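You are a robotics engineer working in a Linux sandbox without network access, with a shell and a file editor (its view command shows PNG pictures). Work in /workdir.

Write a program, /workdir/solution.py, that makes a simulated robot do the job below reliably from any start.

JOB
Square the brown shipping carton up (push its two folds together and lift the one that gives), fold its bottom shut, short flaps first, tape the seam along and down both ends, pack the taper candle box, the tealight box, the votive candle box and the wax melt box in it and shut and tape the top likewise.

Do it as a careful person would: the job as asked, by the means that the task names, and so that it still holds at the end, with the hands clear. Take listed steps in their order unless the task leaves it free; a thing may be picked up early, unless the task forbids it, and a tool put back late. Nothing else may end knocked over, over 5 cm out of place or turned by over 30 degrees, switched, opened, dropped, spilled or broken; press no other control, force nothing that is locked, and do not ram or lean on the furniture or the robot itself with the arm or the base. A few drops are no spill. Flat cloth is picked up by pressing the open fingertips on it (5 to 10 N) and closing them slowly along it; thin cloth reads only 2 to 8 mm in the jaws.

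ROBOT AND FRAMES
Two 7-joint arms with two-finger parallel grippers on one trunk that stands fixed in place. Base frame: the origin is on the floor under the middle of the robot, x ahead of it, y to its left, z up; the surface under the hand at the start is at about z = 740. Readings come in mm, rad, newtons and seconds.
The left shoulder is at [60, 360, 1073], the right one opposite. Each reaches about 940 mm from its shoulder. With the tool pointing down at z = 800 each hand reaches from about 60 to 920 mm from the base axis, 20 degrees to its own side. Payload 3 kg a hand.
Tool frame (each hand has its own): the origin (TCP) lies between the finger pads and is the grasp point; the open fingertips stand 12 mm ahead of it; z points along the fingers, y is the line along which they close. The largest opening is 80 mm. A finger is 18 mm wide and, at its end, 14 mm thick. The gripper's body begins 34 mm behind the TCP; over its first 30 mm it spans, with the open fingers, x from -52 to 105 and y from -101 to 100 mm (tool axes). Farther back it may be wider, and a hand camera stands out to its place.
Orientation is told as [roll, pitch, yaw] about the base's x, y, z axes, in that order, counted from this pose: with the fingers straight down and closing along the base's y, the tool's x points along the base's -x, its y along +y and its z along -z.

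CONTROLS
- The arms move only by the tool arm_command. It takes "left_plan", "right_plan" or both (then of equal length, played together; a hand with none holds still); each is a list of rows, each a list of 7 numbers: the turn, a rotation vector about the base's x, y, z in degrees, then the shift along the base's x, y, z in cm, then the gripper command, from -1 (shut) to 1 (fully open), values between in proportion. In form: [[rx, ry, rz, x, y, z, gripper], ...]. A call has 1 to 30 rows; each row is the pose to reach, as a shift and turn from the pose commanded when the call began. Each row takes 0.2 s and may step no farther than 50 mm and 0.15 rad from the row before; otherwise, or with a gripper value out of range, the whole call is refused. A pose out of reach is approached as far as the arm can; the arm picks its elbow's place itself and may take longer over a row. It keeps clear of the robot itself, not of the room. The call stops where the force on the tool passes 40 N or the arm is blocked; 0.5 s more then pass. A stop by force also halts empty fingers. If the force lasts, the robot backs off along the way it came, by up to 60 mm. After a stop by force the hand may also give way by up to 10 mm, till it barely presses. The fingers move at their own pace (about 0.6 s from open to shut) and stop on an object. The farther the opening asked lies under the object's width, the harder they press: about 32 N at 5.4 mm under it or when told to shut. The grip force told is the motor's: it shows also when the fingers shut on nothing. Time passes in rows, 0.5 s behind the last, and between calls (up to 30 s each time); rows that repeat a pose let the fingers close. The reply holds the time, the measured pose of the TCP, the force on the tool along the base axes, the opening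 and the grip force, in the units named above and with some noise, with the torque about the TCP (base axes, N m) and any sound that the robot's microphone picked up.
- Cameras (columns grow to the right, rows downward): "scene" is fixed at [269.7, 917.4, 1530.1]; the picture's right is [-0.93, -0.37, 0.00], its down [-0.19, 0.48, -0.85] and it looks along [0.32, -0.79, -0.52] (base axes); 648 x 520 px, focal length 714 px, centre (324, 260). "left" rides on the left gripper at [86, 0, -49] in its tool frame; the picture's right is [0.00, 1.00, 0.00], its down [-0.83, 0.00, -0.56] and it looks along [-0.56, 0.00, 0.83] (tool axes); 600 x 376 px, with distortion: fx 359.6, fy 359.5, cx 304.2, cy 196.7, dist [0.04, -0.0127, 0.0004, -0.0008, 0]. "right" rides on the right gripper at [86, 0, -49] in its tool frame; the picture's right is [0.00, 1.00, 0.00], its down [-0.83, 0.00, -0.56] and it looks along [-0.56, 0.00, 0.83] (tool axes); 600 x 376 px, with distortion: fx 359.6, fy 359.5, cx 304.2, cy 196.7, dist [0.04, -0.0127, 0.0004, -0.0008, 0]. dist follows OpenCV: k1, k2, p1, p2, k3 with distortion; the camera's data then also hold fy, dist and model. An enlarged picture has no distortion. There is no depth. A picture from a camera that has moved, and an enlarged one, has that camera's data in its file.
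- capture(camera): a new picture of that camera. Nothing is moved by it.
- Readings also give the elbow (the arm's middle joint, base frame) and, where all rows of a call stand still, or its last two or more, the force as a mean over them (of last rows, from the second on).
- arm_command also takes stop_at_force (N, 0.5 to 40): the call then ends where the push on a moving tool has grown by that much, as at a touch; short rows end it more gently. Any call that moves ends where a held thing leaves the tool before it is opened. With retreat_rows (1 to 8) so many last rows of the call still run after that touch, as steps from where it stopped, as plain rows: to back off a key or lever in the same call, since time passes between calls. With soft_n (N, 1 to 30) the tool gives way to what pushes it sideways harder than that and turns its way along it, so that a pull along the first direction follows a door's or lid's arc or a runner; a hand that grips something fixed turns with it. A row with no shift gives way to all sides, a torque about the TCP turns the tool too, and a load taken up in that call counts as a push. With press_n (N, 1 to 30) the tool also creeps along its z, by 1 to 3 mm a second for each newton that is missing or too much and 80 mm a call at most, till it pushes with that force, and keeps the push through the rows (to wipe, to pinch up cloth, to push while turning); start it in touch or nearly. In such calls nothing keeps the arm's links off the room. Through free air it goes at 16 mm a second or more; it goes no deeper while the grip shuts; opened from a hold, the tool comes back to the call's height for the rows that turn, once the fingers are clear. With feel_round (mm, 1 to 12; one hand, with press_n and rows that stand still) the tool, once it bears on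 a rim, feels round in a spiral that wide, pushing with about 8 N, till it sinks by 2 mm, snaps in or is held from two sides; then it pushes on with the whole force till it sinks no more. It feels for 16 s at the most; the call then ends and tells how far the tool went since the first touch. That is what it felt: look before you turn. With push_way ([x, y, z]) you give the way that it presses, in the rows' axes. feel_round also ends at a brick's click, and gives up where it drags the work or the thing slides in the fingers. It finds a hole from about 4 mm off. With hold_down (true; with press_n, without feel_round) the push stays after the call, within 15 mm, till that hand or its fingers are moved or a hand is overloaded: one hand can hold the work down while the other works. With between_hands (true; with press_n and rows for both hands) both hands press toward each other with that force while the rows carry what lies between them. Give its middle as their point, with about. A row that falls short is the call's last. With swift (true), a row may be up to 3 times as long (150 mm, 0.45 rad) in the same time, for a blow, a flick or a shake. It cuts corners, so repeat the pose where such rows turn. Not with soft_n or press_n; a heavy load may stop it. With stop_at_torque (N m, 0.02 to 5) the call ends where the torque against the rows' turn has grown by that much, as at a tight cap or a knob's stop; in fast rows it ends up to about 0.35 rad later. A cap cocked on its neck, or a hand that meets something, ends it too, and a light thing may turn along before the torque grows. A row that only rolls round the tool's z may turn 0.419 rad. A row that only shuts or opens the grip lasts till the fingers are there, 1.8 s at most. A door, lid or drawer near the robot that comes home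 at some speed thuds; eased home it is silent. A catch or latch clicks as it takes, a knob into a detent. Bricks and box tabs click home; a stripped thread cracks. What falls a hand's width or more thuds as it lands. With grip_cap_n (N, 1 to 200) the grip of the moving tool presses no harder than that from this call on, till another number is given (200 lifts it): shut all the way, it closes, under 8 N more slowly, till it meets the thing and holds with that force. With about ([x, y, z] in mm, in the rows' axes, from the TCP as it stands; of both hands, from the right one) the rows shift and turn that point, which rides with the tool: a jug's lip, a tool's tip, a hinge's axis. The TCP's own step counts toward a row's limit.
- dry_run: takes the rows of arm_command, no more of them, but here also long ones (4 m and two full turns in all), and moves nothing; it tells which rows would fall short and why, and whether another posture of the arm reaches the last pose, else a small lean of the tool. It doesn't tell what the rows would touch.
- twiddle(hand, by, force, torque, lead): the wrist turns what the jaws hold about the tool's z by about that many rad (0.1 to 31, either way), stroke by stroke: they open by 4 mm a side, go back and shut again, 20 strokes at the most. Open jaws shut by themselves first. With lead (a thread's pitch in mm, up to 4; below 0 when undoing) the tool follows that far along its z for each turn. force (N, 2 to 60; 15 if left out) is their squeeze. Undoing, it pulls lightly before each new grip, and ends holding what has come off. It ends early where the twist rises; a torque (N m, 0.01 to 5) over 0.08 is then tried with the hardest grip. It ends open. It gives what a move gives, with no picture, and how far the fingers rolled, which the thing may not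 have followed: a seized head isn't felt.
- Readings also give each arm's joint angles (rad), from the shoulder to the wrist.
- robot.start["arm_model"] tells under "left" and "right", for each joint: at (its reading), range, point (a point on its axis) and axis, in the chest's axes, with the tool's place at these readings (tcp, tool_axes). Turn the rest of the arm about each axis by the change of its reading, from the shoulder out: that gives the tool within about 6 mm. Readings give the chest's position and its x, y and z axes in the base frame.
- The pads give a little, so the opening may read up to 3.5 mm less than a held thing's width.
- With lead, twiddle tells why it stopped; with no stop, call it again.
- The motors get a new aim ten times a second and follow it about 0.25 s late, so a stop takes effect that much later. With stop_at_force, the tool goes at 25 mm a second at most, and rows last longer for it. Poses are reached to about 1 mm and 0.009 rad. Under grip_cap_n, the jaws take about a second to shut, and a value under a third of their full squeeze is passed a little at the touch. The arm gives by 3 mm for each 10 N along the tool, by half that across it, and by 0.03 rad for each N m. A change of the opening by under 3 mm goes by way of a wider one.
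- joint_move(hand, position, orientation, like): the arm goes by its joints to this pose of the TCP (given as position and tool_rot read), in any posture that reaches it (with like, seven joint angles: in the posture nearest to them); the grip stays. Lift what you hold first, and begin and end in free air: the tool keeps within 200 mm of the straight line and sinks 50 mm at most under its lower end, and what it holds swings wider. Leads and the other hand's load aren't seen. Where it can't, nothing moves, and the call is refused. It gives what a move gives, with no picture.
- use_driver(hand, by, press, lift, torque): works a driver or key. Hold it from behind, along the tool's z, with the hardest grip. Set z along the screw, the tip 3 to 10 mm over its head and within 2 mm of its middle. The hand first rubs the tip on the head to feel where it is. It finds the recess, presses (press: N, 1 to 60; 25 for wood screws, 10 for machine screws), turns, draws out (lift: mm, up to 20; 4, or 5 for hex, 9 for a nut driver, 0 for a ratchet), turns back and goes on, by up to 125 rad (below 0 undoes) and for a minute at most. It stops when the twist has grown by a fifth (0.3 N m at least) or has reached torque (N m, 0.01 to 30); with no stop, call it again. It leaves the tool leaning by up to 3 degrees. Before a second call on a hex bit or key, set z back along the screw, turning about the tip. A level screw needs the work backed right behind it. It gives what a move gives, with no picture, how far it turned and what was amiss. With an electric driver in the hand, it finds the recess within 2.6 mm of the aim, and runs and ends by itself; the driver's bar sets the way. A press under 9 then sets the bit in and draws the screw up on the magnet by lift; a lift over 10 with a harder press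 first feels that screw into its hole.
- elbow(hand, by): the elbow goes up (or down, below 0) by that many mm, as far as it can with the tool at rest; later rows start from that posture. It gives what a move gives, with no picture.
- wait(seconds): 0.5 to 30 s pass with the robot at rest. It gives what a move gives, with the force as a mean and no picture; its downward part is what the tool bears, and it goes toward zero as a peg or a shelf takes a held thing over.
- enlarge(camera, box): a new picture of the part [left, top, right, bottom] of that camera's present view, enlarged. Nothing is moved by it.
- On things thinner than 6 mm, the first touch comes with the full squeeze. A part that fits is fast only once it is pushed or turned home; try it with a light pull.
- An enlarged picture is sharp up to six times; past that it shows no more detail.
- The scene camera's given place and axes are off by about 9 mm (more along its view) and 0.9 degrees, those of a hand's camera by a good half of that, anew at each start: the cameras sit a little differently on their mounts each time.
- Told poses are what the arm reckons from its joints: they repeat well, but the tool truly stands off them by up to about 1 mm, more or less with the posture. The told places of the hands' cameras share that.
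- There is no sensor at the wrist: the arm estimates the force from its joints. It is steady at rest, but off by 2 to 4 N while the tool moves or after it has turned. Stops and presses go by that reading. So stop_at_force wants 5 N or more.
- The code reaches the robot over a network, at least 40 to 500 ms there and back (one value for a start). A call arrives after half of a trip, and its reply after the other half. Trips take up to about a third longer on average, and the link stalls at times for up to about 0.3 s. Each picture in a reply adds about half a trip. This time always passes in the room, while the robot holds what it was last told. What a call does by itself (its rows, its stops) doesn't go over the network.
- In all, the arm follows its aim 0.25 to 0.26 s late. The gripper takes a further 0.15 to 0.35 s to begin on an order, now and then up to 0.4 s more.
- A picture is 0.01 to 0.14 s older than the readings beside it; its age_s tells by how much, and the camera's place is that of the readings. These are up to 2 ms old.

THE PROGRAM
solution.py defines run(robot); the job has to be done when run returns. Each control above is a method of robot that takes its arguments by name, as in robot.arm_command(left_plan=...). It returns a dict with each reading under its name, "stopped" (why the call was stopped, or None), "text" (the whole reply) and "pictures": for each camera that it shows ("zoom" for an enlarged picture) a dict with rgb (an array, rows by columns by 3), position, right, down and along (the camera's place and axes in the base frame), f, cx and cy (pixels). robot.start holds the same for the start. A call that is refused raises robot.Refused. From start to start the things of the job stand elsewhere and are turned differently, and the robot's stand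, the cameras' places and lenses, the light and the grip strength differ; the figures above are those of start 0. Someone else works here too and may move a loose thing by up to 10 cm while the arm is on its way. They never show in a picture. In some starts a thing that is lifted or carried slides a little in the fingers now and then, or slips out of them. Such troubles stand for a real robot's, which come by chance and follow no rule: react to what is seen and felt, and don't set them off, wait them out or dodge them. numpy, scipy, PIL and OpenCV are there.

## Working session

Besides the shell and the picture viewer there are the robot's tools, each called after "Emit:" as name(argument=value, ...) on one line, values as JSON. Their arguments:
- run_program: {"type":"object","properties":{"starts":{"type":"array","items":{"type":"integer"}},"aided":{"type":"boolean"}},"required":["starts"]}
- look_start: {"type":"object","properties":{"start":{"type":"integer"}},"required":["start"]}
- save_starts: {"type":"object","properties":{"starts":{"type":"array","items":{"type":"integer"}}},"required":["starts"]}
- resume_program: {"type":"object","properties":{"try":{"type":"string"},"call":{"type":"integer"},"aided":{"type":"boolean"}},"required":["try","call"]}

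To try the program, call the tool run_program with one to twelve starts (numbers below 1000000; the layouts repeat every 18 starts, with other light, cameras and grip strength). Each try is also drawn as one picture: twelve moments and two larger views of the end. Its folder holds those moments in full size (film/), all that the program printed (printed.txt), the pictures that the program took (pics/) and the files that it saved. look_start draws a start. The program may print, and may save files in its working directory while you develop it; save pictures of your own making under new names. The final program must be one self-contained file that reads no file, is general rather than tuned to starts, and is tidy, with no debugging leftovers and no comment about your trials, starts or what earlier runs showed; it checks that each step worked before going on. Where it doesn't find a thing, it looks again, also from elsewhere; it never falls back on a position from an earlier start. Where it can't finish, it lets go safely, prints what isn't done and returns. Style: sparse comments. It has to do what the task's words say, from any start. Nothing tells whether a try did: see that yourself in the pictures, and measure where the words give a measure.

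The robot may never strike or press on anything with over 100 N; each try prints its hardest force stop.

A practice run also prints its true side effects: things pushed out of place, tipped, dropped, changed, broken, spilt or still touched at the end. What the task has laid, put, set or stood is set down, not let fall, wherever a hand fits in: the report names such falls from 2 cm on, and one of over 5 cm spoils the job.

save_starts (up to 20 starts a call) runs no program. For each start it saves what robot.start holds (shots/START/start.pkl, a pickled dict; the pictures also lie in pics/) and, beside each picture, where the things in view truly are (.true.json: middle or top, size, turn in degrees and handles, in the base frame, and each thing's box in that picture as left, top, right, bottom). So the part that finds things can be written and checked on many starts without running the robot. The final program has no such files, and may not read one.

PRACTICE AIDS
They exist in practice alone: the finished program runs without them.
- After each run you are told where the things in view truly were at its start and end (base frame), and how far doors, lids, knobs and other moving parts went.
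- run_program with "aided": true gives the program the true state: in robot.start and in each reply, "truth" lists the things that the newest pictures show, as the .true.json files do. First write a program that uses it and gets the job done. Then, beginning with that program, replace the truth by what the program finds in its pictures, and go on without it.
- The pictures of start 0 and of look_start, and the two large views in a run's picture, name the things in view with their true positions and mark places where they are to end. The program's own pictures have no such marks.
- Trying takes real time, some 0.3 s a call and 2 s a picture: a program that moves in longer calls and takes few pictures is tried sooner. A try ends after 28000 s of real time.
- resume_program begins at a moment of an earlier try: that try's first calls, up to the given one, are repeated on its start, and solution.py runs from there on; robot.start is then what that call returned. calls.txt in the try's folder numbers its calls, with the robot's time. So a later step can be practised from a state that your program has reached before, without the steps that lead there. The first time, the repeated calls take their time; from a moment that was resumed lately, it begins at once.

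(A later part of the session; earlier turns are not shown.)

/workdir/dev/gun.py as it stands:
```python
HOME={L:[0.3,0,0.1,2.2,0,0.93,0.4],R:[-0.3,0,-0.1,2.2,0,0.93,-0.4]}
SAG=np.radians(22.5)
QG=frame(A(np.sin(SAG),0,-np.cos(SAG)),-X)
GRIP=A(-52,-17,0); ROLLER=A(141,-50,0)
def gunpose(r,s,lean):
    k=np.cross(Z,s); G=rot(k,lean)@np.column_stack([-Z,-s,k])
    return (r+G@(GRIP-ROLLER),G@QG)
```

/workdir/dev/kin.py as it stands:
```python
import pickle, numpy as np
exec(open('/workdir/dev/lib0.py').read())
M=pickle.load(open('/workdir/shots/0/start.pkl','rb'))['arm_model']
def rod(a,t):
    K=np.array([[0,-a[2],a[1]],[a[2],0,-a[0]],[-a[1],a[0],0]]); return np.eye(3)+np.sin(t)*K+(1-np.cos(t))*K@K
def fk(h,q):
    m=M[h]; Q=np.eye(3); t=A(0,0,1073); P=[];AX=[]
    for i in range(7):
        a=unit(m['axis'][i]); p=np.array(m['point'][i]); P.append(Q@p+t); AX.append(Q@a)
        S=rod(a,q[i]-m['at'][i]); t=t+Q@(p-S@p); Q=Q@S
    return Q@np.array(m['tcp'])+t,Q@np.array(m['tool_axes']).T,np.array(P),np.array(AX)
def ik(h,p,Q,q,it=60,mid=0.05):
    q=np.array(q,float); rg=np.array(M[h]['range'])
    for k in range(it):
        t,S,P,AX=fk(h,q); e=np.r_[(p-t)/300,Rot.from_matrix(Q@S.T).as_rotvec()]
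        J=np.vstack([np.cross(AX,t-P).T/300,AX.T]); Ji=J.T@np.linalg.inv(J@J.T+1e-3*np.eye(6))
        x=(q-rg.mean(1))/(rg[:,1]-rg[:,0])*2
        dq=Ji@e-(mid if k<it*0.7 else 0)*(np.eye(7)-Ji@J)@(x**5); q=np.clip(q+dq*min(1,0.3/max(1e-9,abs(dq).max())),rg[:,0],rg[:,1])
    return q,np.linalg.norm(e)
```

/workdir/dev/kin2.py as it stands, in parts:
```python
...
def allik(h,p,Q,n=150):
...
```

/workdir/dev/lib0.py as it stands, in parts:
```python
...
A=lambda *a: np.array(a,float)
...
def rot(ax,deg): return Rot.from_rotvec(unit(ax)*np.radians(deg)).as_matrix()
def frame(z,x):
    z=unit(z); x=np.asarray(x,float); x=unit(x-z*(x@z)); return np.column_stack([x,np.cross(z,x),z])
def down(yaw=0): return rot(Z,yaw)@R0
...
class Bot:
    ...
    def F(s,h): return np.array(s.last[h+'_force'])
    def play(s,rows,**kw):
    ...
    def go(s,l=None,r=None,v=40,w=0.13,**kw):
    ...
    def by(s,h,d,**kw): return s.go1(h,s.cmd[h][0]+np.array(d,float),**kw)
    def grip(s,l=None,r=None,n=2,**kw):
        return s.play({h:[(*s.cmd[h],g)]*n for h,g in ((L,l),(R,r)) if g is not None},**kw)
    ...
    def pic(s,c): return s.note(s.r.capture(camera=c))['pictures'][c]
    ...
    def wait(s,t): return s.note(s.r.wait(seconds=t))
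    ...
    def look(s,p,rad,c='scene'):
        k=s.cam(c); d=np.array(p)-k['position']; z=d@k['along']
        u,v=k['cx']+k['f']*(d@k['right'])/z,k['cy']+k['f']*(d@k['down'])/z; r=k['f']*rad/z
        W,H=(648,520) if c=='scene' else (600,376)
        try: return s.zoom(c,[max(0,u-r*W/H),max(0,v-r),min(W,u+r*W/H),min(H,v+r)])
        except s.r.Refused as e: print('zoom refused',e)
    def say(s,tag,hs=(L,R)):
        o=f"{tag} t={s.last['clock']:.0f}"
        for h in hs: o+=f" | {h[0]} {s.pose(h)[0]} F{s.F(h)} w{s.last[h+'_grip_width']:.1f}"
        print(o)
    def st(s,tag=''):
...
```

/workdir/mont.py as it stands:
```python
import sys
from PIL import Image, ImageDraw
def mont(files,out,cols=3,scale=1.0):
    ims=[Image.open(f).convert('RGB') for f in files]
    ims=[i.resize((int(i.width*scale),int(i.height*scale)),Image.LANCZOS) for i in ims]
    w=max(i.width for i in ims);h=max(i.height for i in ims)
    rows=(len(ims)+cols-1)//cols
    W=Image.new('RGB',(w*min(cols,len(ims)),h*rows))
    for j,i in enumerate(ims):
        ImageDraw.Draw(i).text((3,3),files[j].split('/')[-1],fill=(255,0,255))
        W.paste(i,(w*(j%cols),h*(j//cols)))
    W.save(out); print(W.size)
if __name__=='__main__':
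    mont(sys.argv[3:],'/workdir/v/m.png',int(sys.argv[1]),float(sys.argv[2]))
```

```bash
cd /workdir && cat > /tmp/k2.py <<'E'
exec(open('/workdir/dev/kin2.py').read())
def tl(h,p,Q):
    q,m,E=allik(h,p,Q,120); ok=(q[:,4]>.3)&(q[:,5]>.25)&(E[:,2]>1200)&(abs(q[:,0])<2)
    if not ok.any(): return '  --  '
    m=m[ok][0]; return f'{m.min():.2f}j{m.argmin()+1}'
print('            near-10 near-30 near-45 | hi-30 hi-45| far60hi far70hi')
for x,y in((450,80),(450,200),(555,80),(555,200),(555,300)):
  for ps in (25,35,45,55):
    s=rot(Z,ps)@X; k=np.cross(Z,s); m=A(x,y,841)
    print(x,y,ps,*[tl(L,*gunpose(m-s*135-Z*45,s,l)) for l in(-10,-30,-45)],'|',*[tl(L,*gunpose(m-s*135+Z*40,s,l)) for l in(-30,-45)],'|',*[tl(L,*gunpose(m+s*135+Z*70,s,l)) for l in (60,70)])
E
OMP_NUM_THREADS=1 python3 /tmp/k2.py
```

```text
            near-10 near-30 near-45 | hi-30 hi-45| far60hi far70hi
450 80 25 0.04j5   --     --   | 0.06j5   --   | 0.12j7   --  
450 80 35   --     --     --   |   --     --   | 0.18j7 0.06j7
450 80 45   --     --     --   |   --     --   | 0.25j7 0.14j7
450 80 55   --     --     --   |   --     --   | 0.34j7 0.25j7
450 200 25   --     --     --   |   --     --   | 0.14j7   --  
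450 200 35   --     --     --   |   --     --   | 0.18j7 0.04j7
450 200 45   --     --     --   |   --     --   | 0.22j7 0.10j7
450 200 55   --     --     --   |   --     --   | 0.26j7 0.16j7
555 80 25 0.21j5   --     --   | 0.15j5   --   |   --     --  
555 80 35   --     --     --   |   --     --   | 0.03j7   --  
555 80 45   --     --     --   |   --     --   | 0.12j7 0.00j7
555 80 55   --     --     --   |   --     --   | 0.23j7 0.13j7
555 200 25 0.15j4   --     --   | 0.04j4   --   |   --     --  
555 200 35 0.17j4   --     --   | 0.12j5   --   | 0.01j7   --  
555 200 45   --     --     --   | 0.00j5   --   | 0.08j7   --  
555 200 55   --     --     --   |   --     --   | 0.16j7 0.04j7
555 300 25   --     --     --   |   --     --   |   --     --  
555 300 35 0.10j4   --     --   | 0.00j5   --   |   --     --  
555 300 45 0.12j4   --     --   | 0.09j4   --   | 0.04j7   --  
555 300 55   --     --     --   |   --     --   | 0.10j7   --  
```

```bash
cd /workdir
cat > dev/t3.py <<'E'
def run(robot):
    b=Bot(robot)
    m=A(478,157.5,926.5); s=rot(Z,-4.2)@X; k=np.cross(Z,s)
    def to(x,z,lean=0,v=4,n=1):
        P=gunpose(m+s*x+Z*z,s,lean)
        r=b.go(l=[P]*n,v=v,w=.06); print(round(x),round(z),lean,b.F(L)); return 'heard' in r['text']
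    b.by(R,Z*80,v=8); Q=rot(k,25)@down(177); p=m+s*95-Q@A(9,0,12)
    b.go(r=(p+Z*70,Q)); b.go(r=p-Z*4,v=5)
    to(-150,40,0,20); to(-108,20,0,20); to(-108,11,0); to(10,11,0,8)
    b.go(r=[p+Z*60,p+Z*60-k*250])
    to(108,9,45,6)
    Q=down(177); p=m-s*90+Z*12
    b.go(r=[(p+Z*50-k*250,Q),(p+Z*50,Q)]); b.go(r=p-Z*6,v=5); b.say('hold',[R])
    to(122,11,48); to(134,4,50); to(138,-9,50)
    for z in (-12,-28,-44):
        for x in range(134,112,-3):
            if to(x,z,50,n=2): break
        to(136,z-8,50)
    b.look(m+s*120,120); b.st()
    to(135,-55,50); to(135,-55,42)
    B=A(128,-24,0)
    for l in (35,28,21,14,7,0):
        G=rot(k,l)@np.column_stack([-Z,-s,k]); r=s*124-Z*27+G@(ROLLER-B)
        if to(r@s,r[2],l): break
    b.look(m+s*120,120)
    to(170,-40,20,10); b.look(m+s*120,120); b.st()
E
./b dev/gun.py dev/t3.py
```

```text
(no output)
```

Emit:
resume_program(try="027_start4", call=134, aided=true)

```text
start 4: the program ran to its end; ended at 377 s after 55 calls; force stops 2, the hardest at 40 N; side effects: order gun is still touched; picture: runs/033_start4/film.png
truly, at the start (base frame, mm): brown shipping carton middle [530.0, 105.0, 742.0], turned -90.0 degrees; taper candle box middle [564.0, -319.0, 753.0], turned 118.0 degrees; brown shipping carton inside top [485.0, 105.0, 828.0], turned -90.0 degrees; tealight box middle [818.0, -17.0, 757.0], turned 93.0 degrees; votive candle box middle [725.0, -66.0, 761.0], turned -173.0 degrees; wax melt box middle [702.0, -293.0, 754.0], turned 58.0 degrees; brown shipping carton left wall middle [530.0, 140.0, 749.0], turned to 2.0 degrees (shut 90.0, open 0.0); brown shipping carton left bottom flap middle [440.0, 140.0, 749.0], turned to 0.0 degrees (shut 90.0, open 0.0); brown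 shipping carton front bottom flap middle [436.0, 105.0, 742.0], turned to 0.0 degrees (shut 90.0, open 0.0); brown shipping carton left top flap middle [620.0, 140.0, 749.0], turned to 0.0 degrees (shut 90.0, open 0.0); brown shipping carton front top flap middle [624.0, 105.0, 742.0], turned to 0.0 degrees (shut 90.0, open 0.0); brown shipping carton back wall middle [530.0, -65.0, 752.0], turned to 178.0 degrees (shut 90.0, open 0.0); brown shipping carton back bottom flap middle [436.0, -65.0, 752.0], turned to 0.0 degrees (shut 90.0, open 0.0); red tape gun middle [754.0, 271.0, 769.0], turned -80.0 degrees; brown shipping carton back top flap middle [624.0, -65.0, 752.0], turned to 0.0 degrees (shut 90.0, open 0.0); brown shipping carton right top flap middle [620.0, -100.0, 745.0], turned to -0.0 degrees (shut 90.0, open 0.0)
truly, at the end (base frame, mm): brown shipping carton middle [466.0, 241.0, 876.0], turned 179.0 degrees; taper candle box middle [564.0, -319.0, 753.0], turned 118.0 degrees; brown shipping carton inside top [464.0, 154.0, 921.0], turned 179.0 degrees; tealight box middle [818.0, -17.0, 757.0], turned 93.0 degrees; votive candle box middle [725.0, -66.0, 761.0], turned -173.0 degrees; wax melt box middle [702.0, -293.0, 754.0], turned 58.0 degrees; brown shipping carton right bottom flap middle [385.0, 156.0, 923.0], turned to 89.8 degrees (shut 90.0, open 0.0); brown shipping carton right wall middle [342.0, 157.0, 876.0], turned to 89.5 degrees (shut 90.0, open 0.0); red tape gun middle [652.0, 176.0, 1036.0], turned 116.0 degrees; brown shipping carton back bottom flap middle [462.0, 110.0, 927.0], turned to 90.1 degrees (shut 90.0, open 0.0); brown shipping carton front bottom flap middle [465.0, 197.0, 927.0], turned to 90.1 degrees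 (shut 90.0, open 0.0); brown shipping carton back wall middle [461.0, 67.0, 876.0], turned to 90.5 degrees (shut 90.0, open 0.0); brown shipping carton left bottom flap middle [542.0, 152.0, 923.0], turned to 89.8 degrees (shut 90.0, open 0.0); brown shipping carton right top flap middle [342.0, 157.0, 787.0], turned to -0.0 degrees (shut 90.0, open 0.0); brown shipping carton front top flap middle [466.0, 241.0, 783.0], turned to -0.0 degrees (shut 90.0, open 0.0); brown shipping carton left wall middle [585.0, 151.0, 876.0], turned to 89.5 degrees (shut 90.0, open 0.0)
truly, parts that move: brown shipping carton left wall turns from 90 (shut) to 0 (open) degrees: 2 at the start, 2 to 89.5 on the way, 89.5 at the end; brown shipping carton left bottom flap turns from 90 (shut) to 0 (open) degrees: 0 at the start, 0 to 90 on the way, 89.8 at the end; brown shipping carton front bottom flap turns from 90 (shut) to 0 (open) degrees: 0 at the start, 0 to 90.3 on the way, 90.1 at the end; brown shipping carton left top flap turns from 90 (shut) to 0 (open) degrees: 0 at the start, 0 to 0 on the way, 0 at the end; brown shipping carton front top flap turns from 90 (shut) to 0 (open) degrees: 0 at the start, -0.3 to 1.7 on the way, -0 at the end; brown shipping carton back wall turns from 90 (shut) to 0 (open) degrees: 178 at the start, 90.5 to 178 on the way, 90.5 at the end; brown shipping carton back bottom flap turns from 90 (shut) to 0 (open) degrees: 0 at the start, 0 to 90.3 on the way, 90.1 at the end; brown shipping carton back top flap turns from 90 (shut) to 0 (open) degrees: 0 at the start, 0 to 0 on the way, 0 at the end
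   off right [-0.1 -1.6 -8. ] 0.005
-150 40 0 [ 5.6 -2.8 -0.5]
-108 20 0 [ 3.7 -2.9 -1. ]
   !! ['heard: rip']
-108 11 0 [ 2.9 -3.6 10.5]
   !! ['left hand out of reach, approached as far as the arm can: row 14 (row 14: the arm would meet the other arm; short by 9.0 mm and 0.0 rad)', 'heard: rip, rip, rip']
   off left [-16.5   0.8   2.7] 0.006
10 11 0 [ 3.3 -3.6 11.7]
   !! ['heard: rip', 'stopped in row 10 (left hand): the force on the tool passed its limit at 40 N (the readings are from after the stop); the commanded pose is now the measured one']
108 9 45 [ 4.  -2.9  4.9]
   !! ['right hand out of reach, approached as far as the arm can: row 12 (row 12: the arm would meet the other arm; short by 19.0 mm and 0.0 rad)', 'heard: snap', 'stopped in row 12 (right hand): the force on the tool passed its limit at 40 N (the readings are from after the stop); the commanded pose is now the measured one']
   !! ['right hand out of reach, approached as far as the arm can: row 13 (row 13: the arm would meet the other arm; short by 4.0 mm and 0.0 rad)']
   off right [ 0.3 -9.5 11.9] 0.008
hold t=310 | r [388.5 154.6 944.4] F[-4.1 -3.4  2.1] w79.9
122 11 48 [ 4.5 -3.  -0.9]
134 4 50 [ 4.  -2.7 -0.1]
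138 -9 50 [ 4.  -3.5 -1.1]
134 -12 50 [ 4.3 -3.6 -1.1]
131 -12 50 [ 5.4 -4.   0.3]
128 -12 50 [ 5.2 -3.7 -0.4]
125 -12 50 [ 5.2 -3.4 -0.8]
122 -12 50 [ 4.8 -3.1 -0.3]
119 -12 50 [ 4.4 -3.4 -1.1]
116 -12 50 [ 5.1 -3.8 -0.2]
113 -12 50 [ 5.4 -4.3 -0.2]
136 -20 50 [ 4.3 -3.4 -0.5]
134 -28 50 [ 4.3 -3.5 -1.5]
131 -28 50 [ 3.9 -3.6 -1.3]
128 -28 50 [ 4.1 -4.3 -2.1]
125 -28 50 [ 4.8 -2.7 -1.8]
122 -28 50 [ 5.8 -3.4 -1.2]
119 -28 50 [ 5.8 -3.7 -0.8]
116 -28 50 [ 6.1 -2.5  0.2]
113 -28 50 [ 6.5 -3.1 -0.5]
136 -36 50 [ 4.7 -3.5  0. ]
134 -44 50 [ 5.1 -3.5 -0.9]
131 -44 50 [ 5.2 -3.3 -0.5]
128 -44 50 [ 4.7 -2.7 -0.7]
125 -44 50 [ 5.  -3.6 -1.8]
122 -44 50 [ 4.7 -3.9 -1.4]
119 -44 50 [ 5.6 -3.3 -0.7]
116 -44 50 [ 4.2 -3.7 -1. ]
113 -44 50 [ 5.6 -3.1 -0.5]
136 -52 50 [ 5.1 -2.9 -0.5]
    C[470, 240, 876]y178t90 kb=90 kw=90 fb=90 ft=0 lb=90 lt=0 lw=90 rb=90 rt=0 rw=90 gun[692, 173, 1003]y139t72
135 -55 50 [ 4.7 -2.6  0.4]
135 -55 42 [ 5.7 -4.1 -1.3]
138 -53 35 [ 4.7 -3.1 -0.1]
141 -51 28 [ 4.8 -3.4 -0.8]
144 -48 21 [ 5.3 -3.1 -0.2]
146 -46 14 [ 5.5 -2.6 -1.5]
148 -43 7 [ 4.9 -3.3 -0.4]
150 -40 0 [ 7.8 -3.   5.2]
170 -40 20 [ 3.7 -3.5 -0.2]
    C[466, 241, 876]y179t90 in[464, 154, 921]y179 gun[652, 176, 1035]y116t63
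```

View /workdir/runs/033_start4/film.png

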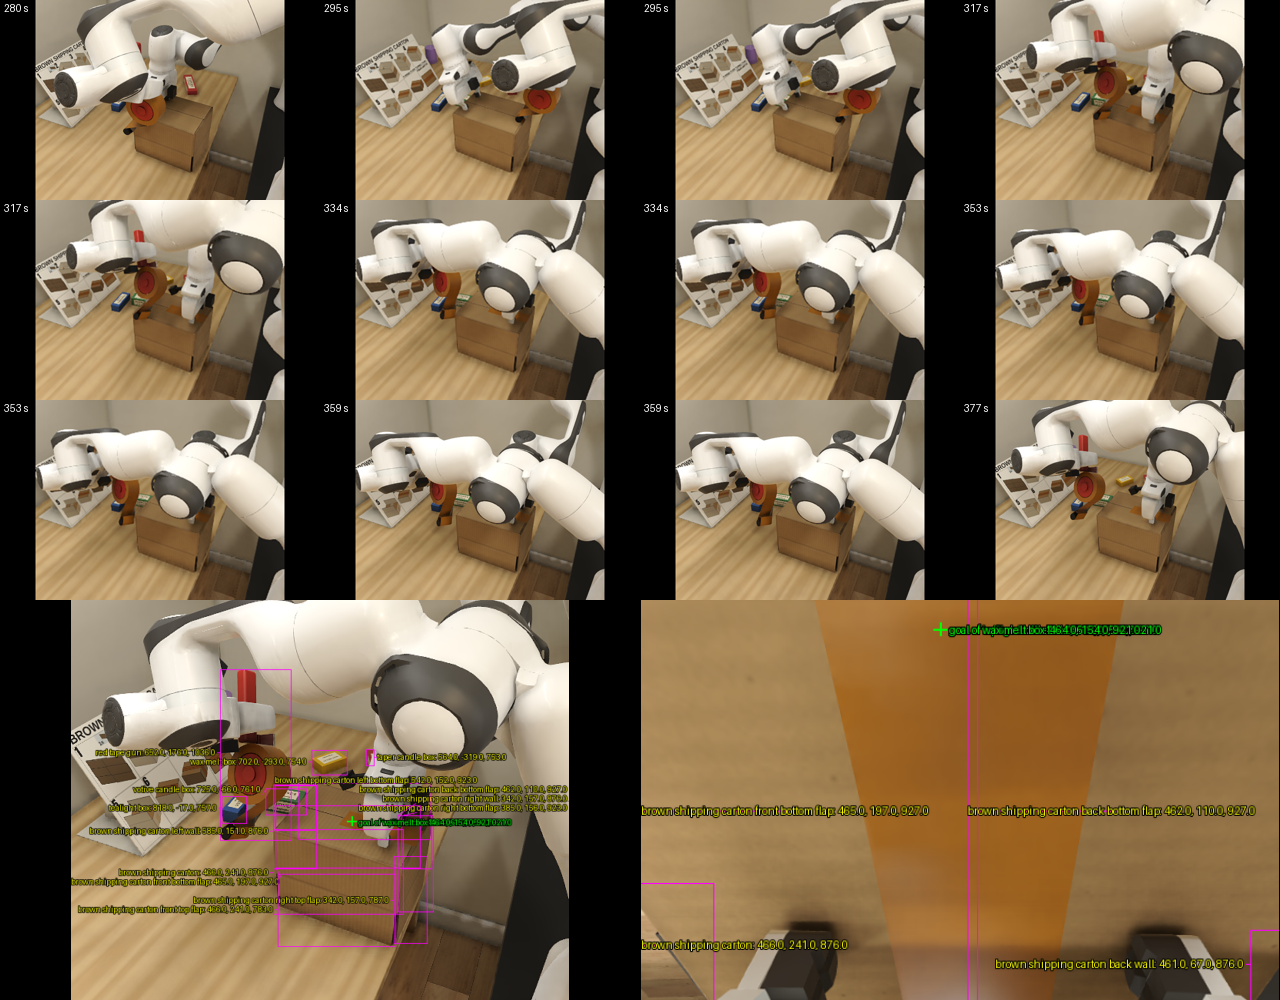

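```bash
cd /workdir && python3 - <<'E'
s=open('dev/t3.py').read()
a=s.index("    b.by(R,Z*80"); e=s.index("    to(122,11,48)")
s=s[:a]+'''    def hold(x,y,yaw,tilt):
        o=rot(Z,yaw)@s; t=np.radians(tilt); Q=frame(-Z*np.cos(t)-o*np.sin(t),o)
        return m+s*x+k*y-Q@A(9,0,12),Q
    b.by(R,Z*80,v=8); b.grip(r=64); p,Q=hold(80,0,-45,30)
    b.go(r=(p+Z*70,Q)); b.go(r=p-Z*5,v=5); b.pic('scene'); b.st()
    to(-150,40,0,20); to(-108,20,0,20); to(-108,11,0); to(25,11,0,8)
    p2,Q2=hold(-55,-50,-90,25)
    b.go(r=[p+Z*25,p+Z*40-k*130,(p2+Z*40-k*90,Q2)]); b.pic('scene'); b.st()
    to(108,9,40,6)
    b.go(r=p2+Z*20); b.go(r=p2-Z*5,v=5); b.say('hold',[R])
'''+s[e:]
s=s.replace("to(122,11,48); to(134,4,50); to(138,-9,50)","to(122,11,45); to(134,4,45); to(138,-9,45)").replace("z,50,n=2","z,45,n=2").replace("z-8,50","z-8,45").replace("to(135,-55,50); ","").replace("range(134,112,-3)","range(134,105,-4)")
s=s.replace("print(round(x),round(z),lean,b.F(L));","print(round(x),round(z),lean,end='; ');")
open('dev/t3.py','w').write(s)
E
./b dev/gun.py dev/t3.py
```

```text
(no output)
```

Emit:
resume_program(try="027_start4", call=134, aided=true)

```text
start 4: the program ran to its end; ended at 374 s after 56 calls; force stops 1, the hardest at 40 N; side effects: order carton back bottom is still touched; order gun is still touched; picture: runs/034_start4/film.png
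truly, at the start (base frame, mm): brown shipping carton middle [530.0, 105.0, 742.0], turned -90.0 degrees; taper candle box middle [564.0, -319.0, 753.0], turned 118.0 degrees; brown shipping carton inside top [485.0, 105.0, 828.0], turned -90.0 degrees; tealight box middle [818.0, -17.0, 757.0], turned 93.0 degrees; votive candle box middle [725.0, -66.0, 761.0], turned -173.0 degrees; wax melt box middle [702.0, -293.0, 754.0], turned 58.0 degrees; brown shipping carton left wall middle [530.0, 140.0, 749.0], turned to 2.0 degrees (shut 90.0, open 0.0); brown shipping carton left bottom flap middle [440.0, 140.0, 749.0], turned to 0.0 degrees (shut 90.0, open 0.0); brown shipping carton front bottom flap middle [436.0, 105.0, 742.0], turned to 0.0 degrees (shut 90.0, open 0.0); brown shipping carton left top flap middle [620.0, 140.0, 749.0], turned to 0.0 degrees (shut 90.0, open 0.0); brown shipping carton front top flap middle [624.0, 105.0, 742.0], turned to 0.0 degrees (shut 90.0, open 0.0); brown shipping carton back wall middle [530.0, -65.0, 752.0], turned to 178.0 degrees (shut 90.0, open 0.0); brown shipping carton back bottom flap middle [436.0, -65.0, 752.0], turned to 0.0 degrees (shut 90.0, open 0.0); red tape gun middle [754.0, 271.0, 769.0], turned -80.0 degrees; brown shipping carton back top flap middle [624.0, -65.0, 752.0], turned to 0.0 degrees (shut 90.0, open 0.0); brown shipping carton right top flap middle [620.0, -100.0, 745.0], turned to -0.0 degrees (shut 90.0, open 0.0)
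truly, at the end (base frame, mm): brown shipping carton middle [484.0, 245.0, 876.0], turned 176.0 degrees; brown shipping carton inside top [478.0, 159.0, 921.0], turned 176.0 degrees; tealight box middle [818.0, -17.0, 757.0], turned 93.0 degrees; votive candle box middle [725.0, -66.0, 761.0], turned -173.0 degrees; wax melt box middle [702.0, -293.0, 754.0], turned 58.0 degrees; brown shipping carton back bottom flap middle [474.0, 115.0, 927.0], turned to 90.3 degrees (shut 90.0, open 0.0); brown shipping carton right bottom flap middle [399.0, 164.0, 923.0], turned to 90.0 degrees (shut 90.0, open 0.0); red tape gun middle [647.0, 146.0, 1033.0], turned 176.0 degrees; brown shipping carton back wall middle [471.0, 72.0, 876.0], turned to 90.5 degrees (shut 90.0, open 0.0); brown shipping carton right wall middle [356.0, 167.0, 876.0], turned to 89.5 degrees (shut 90.0, open 0.0); brown shipping carton front bottom flap middle [481.0, 202.0, 927.0], turned to 90.1 degrees (shut 90.0, open 0.0); brown shipping carton left bottom flap middle [556.0, 153.0, 923.0], turned to 90.0 degrees (shut 90.0, open 0.0); brown shipping carton right top flap middle [356.0, 167.0, 786.0], turned to -0.0 degrees (shut 90.0, open 0.0); brown shipping carton left wall middle [599.0, 150.0, 876.0], turned to 89.5 degrees (shut 90.0, open 0.0); brown shipping carton front top flap middle [484.0, 244.0, 783.0], turned to 2.0 degrees (shut 90.0, open 0.0); brown shipping carton left top flap middle [599.0, 150.0, 787.0], turned to 0.0 degrees (shut 90.0, open 0.0)
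truly, parts that move: brown shipping carton left wall turns from 90 (shut) to 0 (open) degrees: 2 at the start, 2 to 89.5 on the way, 89.5 at the end; brown shipping carton left bottom flap turns from 90 (shut) to 0 (open) degrees: 0 at the start, 0 to 90 on the way, 90 at the end; brown shipping carton front bottom flap turns from 90 (shut) to 0 (open) degrees: 0 at the start, 0 to 90.3 on the way, 90.1 at the end; brown shipping carton left top flap turns from 90 (shut) to 0 (open) degrees: 0 at the start, 0 to 0 on the way, 0 at the end; brown shipping carton front top flap turns from 90 (shut) to 0 (open) degrees: 0 at the start, 0 to 2.2 on the way, 2 at the end; brown shipping carton back wall turns from 90 (shut) to 0 (open) degrees: 178 at the start, 90.5 to 178 on the way, 90.5 at the end; brown shipping carton back bottom flap turns from 90 (shut) to 0 (open) degrees: 0 at the start, 0 to 90.3 on the way, 90.3 at the end; brown shipping carton back top flap turns from 90 (shut) to 0 (open) degrees: 0 at the start, 0 to 0 on the way, 0 at the end
   off right [-0.1 -1.6 -8. ] 0.005
   off right [-0.   1.   7.4] 0.005
    C[484, 242, 876]y176t90 kb=90 kw=90 fb=90 ft=0 in[478, 156, 921]y176 lb=90 lt=0 lw=90 rb=90 rt=0 rw=90 gun[278, 166, 1012]y63t90
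-150 40 0; -108 20 0;    !! ['heard: rip']
-108 11 0;    !! ['heard: rip, rip, rip']
25 11 0;    off right [-0.3 -1.4 -7. ] 0.004
    in[478, 155, 921]y176 gun[453, 159, 1082]y-37t90
   !! ['heard: rip', 'stopped in row 10 (left hand): the force on the tool passed its limit at 40 N (the readings are from after the stop); the commanded pose is now the measured one']
108 9 40; hold t=311 | r [420.5 115.9 943.5] F[-3.9 -1.9 14. ] w63.6
   !! ['heard: rip']
   !! ['heard: rip, rip']
122 11 45; 134 4 45; 138 -9 45; 134 -12 45; 130 -12 45; 126 -12 45; 122 -12 45; 118 -12 45; 114 -12 45;    !! ['heard: snap']
110 -12 45; 136 -20 45; 134 -28 45; 130 -28 45; 126 -28 45; 122 -28 45; 118 -28 45; 114 -28 45; 110 -28 45; 106 -28 45; 136 -36 45; 134 -44 45; 130 -44 45; 126 -44 45; 122 -44 45; 118 -44 45; 114 -44 45; 110 -44 45; 106 -44 45; 136 -52 45;     C[484, 245, 876]y176t90 ft=2 in[478, 158, 921]y176 gun[681, 145, 1000]y172t90
135 -55 42; 138 -53 35; 141 -51 28; 144 -48 21; 146 -46 14; 148 -43 7; 150 -40 0; 170 -40 20;     in[478, 159, 921]y176 gun[647, 146, 1033]y176t90
```

```bash
cd /workdir && python3 - <<'E'
s=open('dev/t3.py').read()
a=s.index("    def to("); e=s.index("    def hold")
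s=s[:a]+'''    at=[None]
    def to(x,z,lean=0,v=4,n=1):
        q=A(x,z,lean); q0=q if at[0] is None else at[0]; at[0]=q
        N=int(max(1,np.linalg.norm((q-q0)[:2])/v,abs(q-q0)[2]/3))
        P=[gunpose(m+s*t[0]+Z*t[1],s,t[2]) for t in np.linspace(q0,q,N+1)[1:]]
        print(round(x),round(z),lean,end='; '); r=b.go(l=P+P[-1:]*(n-1),v=25,w=.07); return 'heard' in r['text']
'''+s[e:]
s=s.replace("45); to(134,4,45); to(138,-9,45)","52); to(134,4,52); to(138,-9,52)").replace("z,45,n=2","z,52,n=2").replace("z-8,45","z-8,52").replace("range(134,105,-4)","range(134,112,-3)")
open('dev/t3.py','w').write(s)
E
./b dev/gun.py dev/t3.py
```

```text
(no output)
```

Emit:
resume_program(try="027_start4", call=134, aided=true)

```text
start 4: the program ran to its end; ended at 356 s after 56 calls; force stops 0; side effects: order carton back bottom is still touched; order gun is still touched; picture: runs/035_start4/film.png
truly, at the start (base frame, mm): brown shipping carton middle [530.0, 105.0, 742.0], turned -90.0 degrees; taper candle box middle [564.0, -319.0, 753.0], turned 118.0 degrees; brown shipping carton inside top [485.0, 105.0, 828.0], turned -90.0 degrees; tealight box middle [818.0, -17.0, 757.0], turned 93.0 degrees; votive candle box middle [725.0, -66.0, 761.0], turned -173.0 degrees; wax melt box middle [702.0, -293.0, 754.0], turned 58.0 degrees; brown shipping carton left wall middle [530.0, 140.0, 749.0], turned to 2.0 degrees (shut 90.0, open 0.0); brown shipping carton left bottom flap middle [440.0, 140.0, 749.0], turned to 0.0 degrees (shut 90.0, open 0.0); brown shipping carton front bottom flap middle [436.0, 105.0, 742.0], turned to 0.0 degrees (shut 90.0, open 0.0); brown shipping carton left top flap middle [620.0, 140.0, 749.0],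 turned to 0.0 degrees (shut 90.0, open 0.0); brown shipping carton front top flap middle [624.0, 105.0, 742.0], turned to 0.0 degrees (shut 90.0, open 0.0); brown shipping carton back wall middle [530.0, -65.0, 752.0], turned to 178.0 degrees (shut 90.0, open 0.0); brown shipping carton back bottom flap middle [436.0, -65.0, 752.0], turned to 0.0 degrees (shut 90.0, open 0.0); red tape gun middle [754.0, 271.0, 769.0], turned -80.0 degrees; brown shipping carton back top flap middle [624.0, -65.0, 752.0], turned to 0.0 degrees (shut 90.0, open 0.0); brown shipping carton right top flap middle [620.0, -100.0, 745.0], turned to -0.0 degrees (shut 90.0, open 0.0)
truly, at the end (base frame, mm): brown shipping carton middle [485.0, 244.0, 876.0], turned 176.0 degrees; brown shipping carton inside top [479.0, 158.0, 921.0], turned 176.0 degrees; tealight box middle [818.0, -17.0, 757.0], turned 93.0 degrees; votive candle box middle [725.0, -66.0, 761.0], turned -173.0 degrees; wax melt box middle [702.0, -293.0, 754.0], turned 58.0 degrees; brown shipping carton right bottom flap middle [399.0, 163.0, 923.0], turned to 90.0 degrees (shut 90.0, open 0.0); brown shipping carton back bottom flap middle [474.0, 114.0, 927.0], turned to 90.3 degrees (shut 90.0, open 0.0); red tape gun middle [647.0, 144.0, 1034.0], turned 172.0 degrees; brown shipping carton back wall middle [471.0, 71.0, 876.0], turned to 90.5 degrees (shut 90.0, open 0.0); brown shipping carton right wall middle [356.0, 166.0, 876.0], turned to 89.5 degrees (shut 90.0, open 0.0); brown shipping carton front bottom flap middle [482.0, 201.0, 927.0], turned to 90.0 degrees (shut 90.0, open 0.0); brown shipping carton left bottom flap middle [556.0, 152.0, 923.0], turned to 90.0 degrees (shut 90.0, open 0.0);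 brown shipping carton right top flap middle [356.0, 166.0, 786.0], turned to -0.0 degrees (shut 90.0, open 0.0); brown shipping carton left wall middle [600.0, 149.0, 876.0], turned to 89.5 degrees (shut 90.0, open 0.0); brown shipping carton front top flap middle [485.0, 243.0, 783.0], turned to 1.6 degrees (shut 90.0, open 0.0); brown shipping carton left top flap middle [600.0, 149.0, 787.0], turned to 0.0 degrees (shut 90.0, open 0.0)
truly, parts that move: brown shipping carton left wall turns from 90 (shut) to 0 (open) degrees: 2 at the start, 2 to 89.5 on the way, 89.5 at the end; brown shipping carton left bottom flap turns from 90 (shut) to 0 (open) degrees: 0 at the start, 0 to 90 on the way, 90 at the end; brown shipping carton front bottom flap turns from 90 (shut) to 0 (open) degrees: 0 at the start, 0 to 90.3 on the way, 90 at the end; brown shipping carton left top flap turns from 90 (shut) to 0 (open) degrees: 0 at the start, 0 to 0 on the way, 0 at the end; brown shipping carton front top flap turns from 90 (shut) to 0 (open) degrees: 0 at the start, 0 to 1.8 on the way, 1.6 at the end; brown shipping carton back wall turns from 90 (shut) to 0 (open) degrees: 178 at the start, 90.5 to 178 on the way, 90.5 at the end; brown shipping carton back bottom flap turns from 90 (shut) to 0 (open) degrees: 0 at the start, 0 to 90.3 on the way, 90.3 at the end; brown shipping carton back top flap turns from 90 (shut) to 0 (open) degrees: 0 at the start, 0 to 0 on the way, 0 at the end
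   off right [-0.1 -1.6 -8. ] 0.005
   off right [-0.   1.   7.4] 0.005
    C[484, 242, 876]y176t90 kb=90 kw=90 fb=90 ft=0 in[478, 156, 921]y176 lb=90 lt=0 lw=90 rb=90 rt=0 rw=90 gun[278, 166, 1012]y63t90
-150 40 0; -108 20 0; -108 11 0;    !! ['heard: rip']
25 11 0;    !! ['heard: rip, rip']
   off right [-0.3 -1.  -7.2] 0.002
    in[478, 155, 921]y176 gun[453, 158, 1081]y-19t90
108 9 40;    !! ['heard: rip, rip']
hold t=311 | r [419.5 115.5 943.5] F[-4.9 -1.9 14.9] w64.0
122 11 52; 134 4 52; 138 -9 52; 134 -12 52; 131 -12 52; 128 -12 52; 125 -12 52; 122 -12 52; 119 -12 52; 116 -12 52; 113 -12 52; 136 -20 52; 134 -28 52; 131 -28 52; 128 -28 52; 125 -28 52; 122 -28 52; 119 -28 52; 116 -28 52; 113 -28 52; 136 -36 52; 134 -44 52; 131 -44 52; 128 -44 52; 125 -44 52; 122 -44 52; 119 -44 52; 116 -44 52; 113 -44 52; 136 -52 52;     C[485, 244, 876]y176t90 ft=2 in[479, 158, 921]y176 gun[695, 142, 994]y174t91
135 -55 42; 138 -53 35; 141 -51 28; 144 -48 21; 146 -46 14; 148 -43 7; 150 -40 0; 170 -40 20;    !! ['heard: snap']
    gun[647, 145, 1034]y172t89
```

```bash
cd /workdir && python3 mont.py 3 0.8 runs/035_start4/pics/*zoom.png runs/034_start4/pics/*zoom.png; ls runs/035_start4/film
```

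```text
(1554, 832)
00_280s.png
01_294s.png
02_294s.png
03_304s.png
04_304s.png
05_321s.png
06_321s.png
07_339s.png
08_339s.png
09_346s.png
10_346s.png
11_356s.png
```

View /workdir/v/m.png

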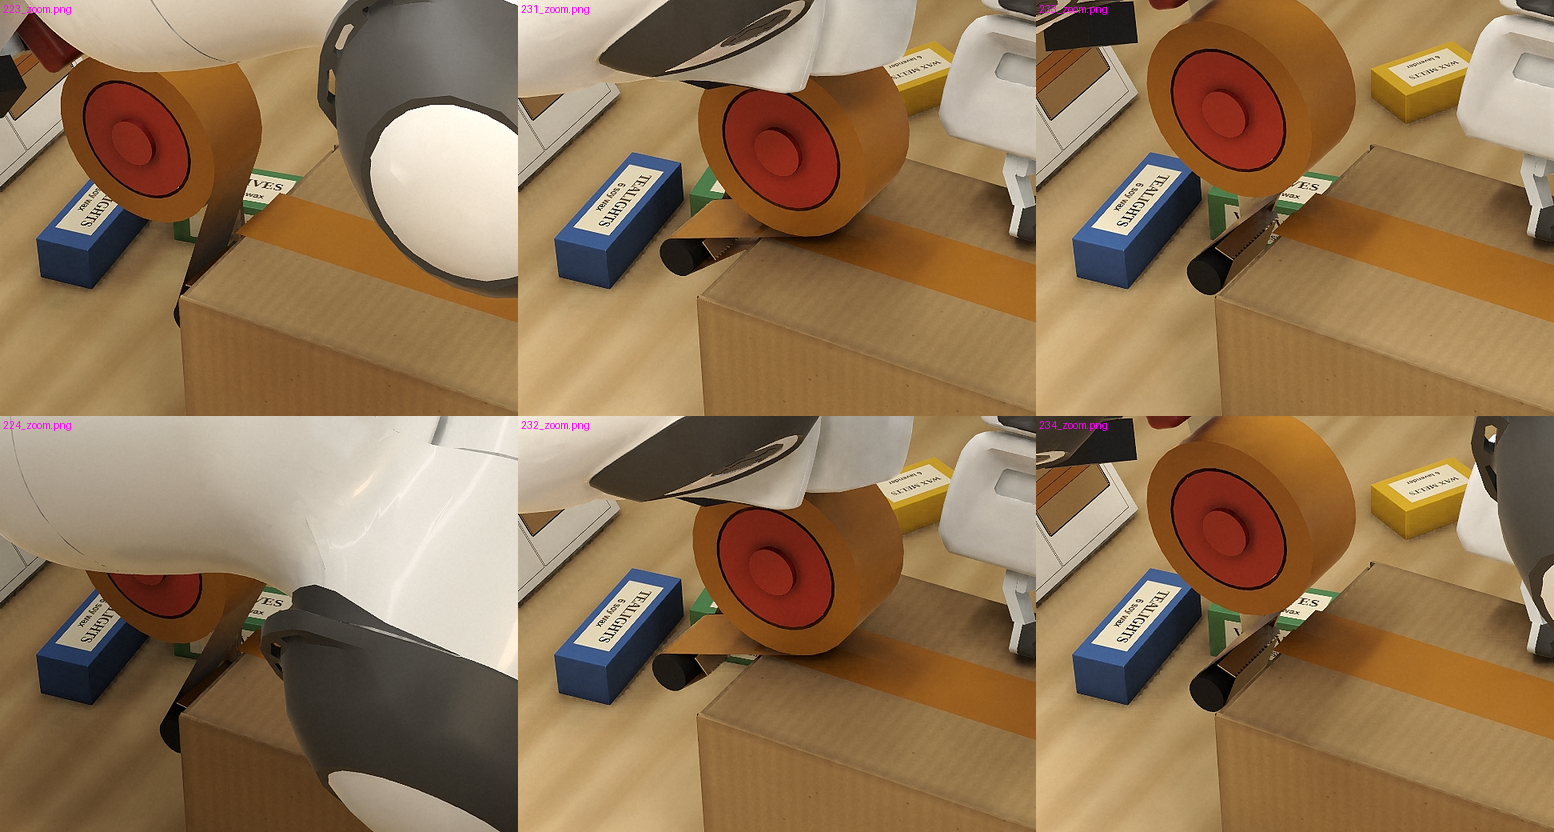

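```bash
cd /workdir && tail -3 runs/035_start4/calls.txt && sed -n 1,22p runs/035_start4/calls.txt | tr '\n' ';' && cat > dev/t4.py <<'E'
def run(robot):
    b=Bot(robot)
    m=A(479,157.5,926.5); s=rot(Z,-4.2)@X; k=np.cross(Z,s)
    b.by(R,Z*60); b.go(r=A(420,-200,1050))
    b.go(l=[gunpose(m+s*190+Z*30,s,30),gunpose(m+s*190+Z*0+k*110,s,30)]); b.pic(L); b.look(m+s*120,120,L)
    b.go(l=[gunpose(m+s*100+Z*30+k*250,s,10)])
    b.go(r=(A(660,30,930),rot(A(1,.5,0),25)@down(115))); b.pic(R)
E
./b dev/gun.py dev/t4.py
```

```text
188 354.1 s enlarge
189 356.1 s arm_command
190 356.3 s enlarge
1 1.2 s arm_command;2 4.5 s arm_command;3 6.5 s arm_command;4 6.7 s capture;5 8.4 s arm_command;6 10.0 s arm_command;7 11.9 s arm_command;8 14.1 s arm_command;9 17.0 s arm_command;10 19.8 s arm_command;11 22.7 s arm_command;12 25.5 s arm_command;13 28.0 s arm_command;14 28.1 s enlarge;15 28.3 s capture;16 28.6 s capture;17 28.8 s capture;18 30.3 s arm_command;19 32.5 s arm_command;20 34.6 s arm_command;21 36.6 s arm_command;22 38.3 s arm_command;
```

Emit:
resume_program(try="035_start4", call=190, aided=false)

```text
start 4: the program ran to its end; ended at 368 s after 8 calls; force stops 0; side effects: order gun is still touched; picture: runs/036_start4/film.png
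truly, at the start (base frame, mm): brown shipping carton middle [530.0, 105.0, 742.0], turned -90.0 degrees; taper candle box middle [564.0, -319.0, 753.0], turned 118.0 degrees; brown shipping carton inside top [485.0, 105.0, 828.0], turned -90.0 degrees; tealight box middle [818.0, -17.0, 757.0], turned 93.0 degrees; votive candle box middle [725.0, -66.0, 761.0], turned -173.0 degrees; wax melt box middle [702.0, -293.0, 754.0], turned 58.0 degrees; brown shipping carton left wall middle [530.0, 140.0, 749.0], turned to 2.0 degrees (shut 90.0, open 0.0); brown shipping carton left bottom flap middle [440.0, 140.0, 749.0], turned to 0.0 degrees (shut 90.0, open 0.0); brown shipping carton front bottom flap middle [436.0, 105.0, 742.0], turned to 0.0 degrees (shut 90.0, open 0.0); brown shipping carton left top flap middle [620.0, 140.0, 749.0], turned to 0.0 degrees (shut 90.0, open 0.0); brown shipping carton front top flap middle [624.0, 105.0, 742.0], turned to 0.0 degrees (shut 90.0, open 0.0); brown shipping carton back wall middle [530.0, -65.0, 752.0], turned to 178.0 degrees (shut 90.0, open 0.0); brown shipping carton back bottom flap middle [436.0, -65.0, 752.0], turned to 0.0 degrees (shut 90.0, open 0.0); red tape gun middle [754.0, 271.0, 769.0], turned -80.0 degrees; brown shipping carton back top flap middle [624.0, -65.0, 752.0], turned to 0.0 degrees (shut 90.0, open 0.0); brown shipping carton right top flap middle [620.0, -100.0, 745.0], turned to -0.0 degrees (shut 90.0, open 0.0)
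truly, at the end (base frame, mm): brown shipping carton middle [484.0, 243.0, 876.0], turned 176.0 degrees; taper candle box middle [564.0, -319.0, 753.0], turned 118.0 degrees; brown shipping carton inside top [478.0, 156.0, 921.0], turned 176.0 degrees; tealight box middle [818.0, -17.0, 757.0], turned 93.0 degrees; votive candle box middle [725.0, -66.0, 761.0], turned -173.0 degrees; wax melt box middle [702.0, -293.0, 754.0], turned 58.0 degrees; red tape gun middle [572.0, 400.0, 1101.0], turned 169.0 degrees; brown shipping carton left wall middle [599.0, 147.0, 876.0], turned to 89.5 degrees (shut 90.0, open 0.0); brown shipping carton left bottom flap middle [556.0, 151.0, 923.0], turned to 90.0 degrees (shut 90.0, open 0.0); brown shipping carton left top flap middle [599.0, 147.0, 787.0], turned to 0.0 degrees (shut 90.0, open 0.0); brown shipping carton back wall middle [471.0, 70.0, 876.0], turned to 90.5 degrees (shut 90.0, open 0.0); brown shipping carton back bottom flap middle [474.0, 113.0, 927.0], turned to 90.3 degrees (shut 90.0, open 0.0); brown shipping carton back top flap middle [471.0, 71.0, 783.0], turned to 1.5 degrees (shut 90.0, open 0.0); brown shipping carton front bottom flap middle [481.0, 200.0, 927.0], turned to 90.0 degrees (shut 90.0, open 0.0); brown shipping carton right bottom flap middle [399.0, 161.0, 923.0], turned to 90.0 degrees (shut 90.0, open 0.0); brown shipping carton front top flap middle [484.0, 242.0, 783.0], turned to 1.0 degrees (shut 90.0, open 0.0)
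truly, parts that move: brown shipping carton left wall turns from 90 (shut) to 0 (open) degrees: 2 at the start, 2 to 89.5 on the way, 89.5 at the end; brown shipping carton left bottom flap turns from 90 (shut) to 0 (open) degrees: 0 at the start, 0 to 90 on the way, 90 at the end; brown shipping carton front bottom flap turns from 90 (shut) to 0 (open) degrees: 0 at the start, 0 to 90.3 on the way, 90 at the end; brown shipping carton left top flap turns from 90 (shut) to 0 (open) degrees: 0 at the start, 0 to 0 on the way, 0 at the end; brown shipping carton front top flap turns from 90 (shut) to 0 (open) degrees: 0 at the start, 0 to 1.8 on the way, 1 at the end; brown shipping carton back wall turns from 90 (shut) to 0 (open) degrees: 178 at the start, 90.5 to 178 on the way, 90.5 at the end; brown shipping carton back bottom flap turns from 90 (shut) to 0 (open) degrees: 0 at the start, 0 to 90.3 on the way, 90.3 at the end; brown shipping carton back top flap turns from 90 (shut) to 0 (open) degrees: 0 at the start, 0 to 1.5 on the way, 1.5 at the end
   off right [-0.3 -1.  -7.3] 0.003
```

```bash
cd /workdir && python3 mont.py 3 0.8 $(ls runs/036_start4/pics/*.png | tail -3)
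```

```text
(1440, 301)
```

View /workdir/v/m.png

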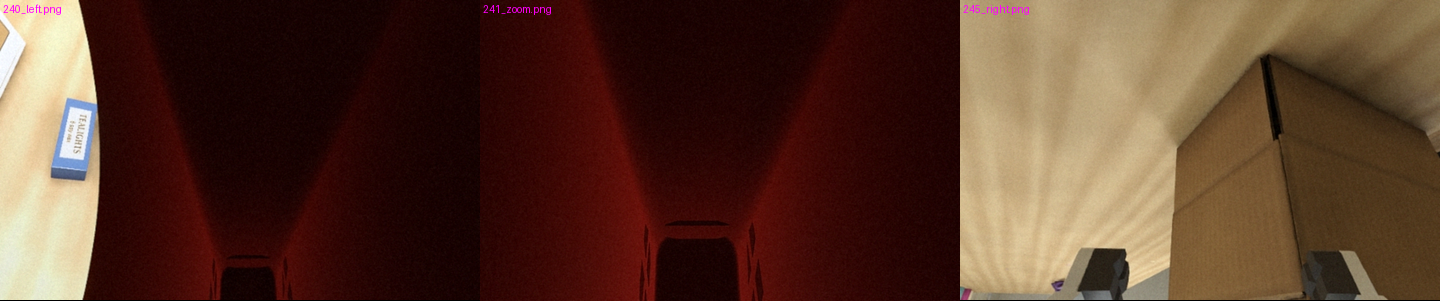

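```bash
cd /workdir && grep -n " 31[0-2]\.[0-9] s" runs/035_start4/calls.txt; cat > dev/t4.py <<'E'
def run(robot):
    b=Bot(robot)
    m=A(478,157.5,926.5); s=rot(Z,-4.2)@X; k=np.cross(Z,s)
    at=[A(108,9,40)]
    def to(x,z,lean=0,v=4,n=1):
        q=A(x,z,lean); q0=at[0]; at[0]=q
        N=int(max(1,np.linalg.norm((q-q0)[:2])/v,abs(q-q0)[2]/3))
        P=[gunpose(m+s*t[0]+Z*t[1],s,t[2]) for t in np.linspace(q0,q,N+1)[1:]]
        print(round(x),round(z),lean,end='; '); r=b.go(l=P+P[-1:]*(n-1),v=25,w=.07); return 'heard' in r['text']
    to(122,11,52); to(134,4,52); to(138,-9,52); b.wait(2)
    for z in (-12,-28,-44):
        for xs in ([150,120,150],[170,145,120,150],[170,125,110,150],[205,157,109,150],[235,187,139,100,145]):
            to(xs[0],z,52,10); b.wait(1); print('tap',xs,end='')
            r=b.play({L:[gunpose(m+s*x+Z*z,s,52) for x in xs+xs[-1:]*5]}); at[0]=A(xs[-1],z,52)
            if 'heard' in r['text']: break
        b.pic('scene'); b.st()
E
./b dev/gun.py dev/t4.py
```

```text
148:148 310.6 s arm_command
149:149 312.2 s arm_command
```

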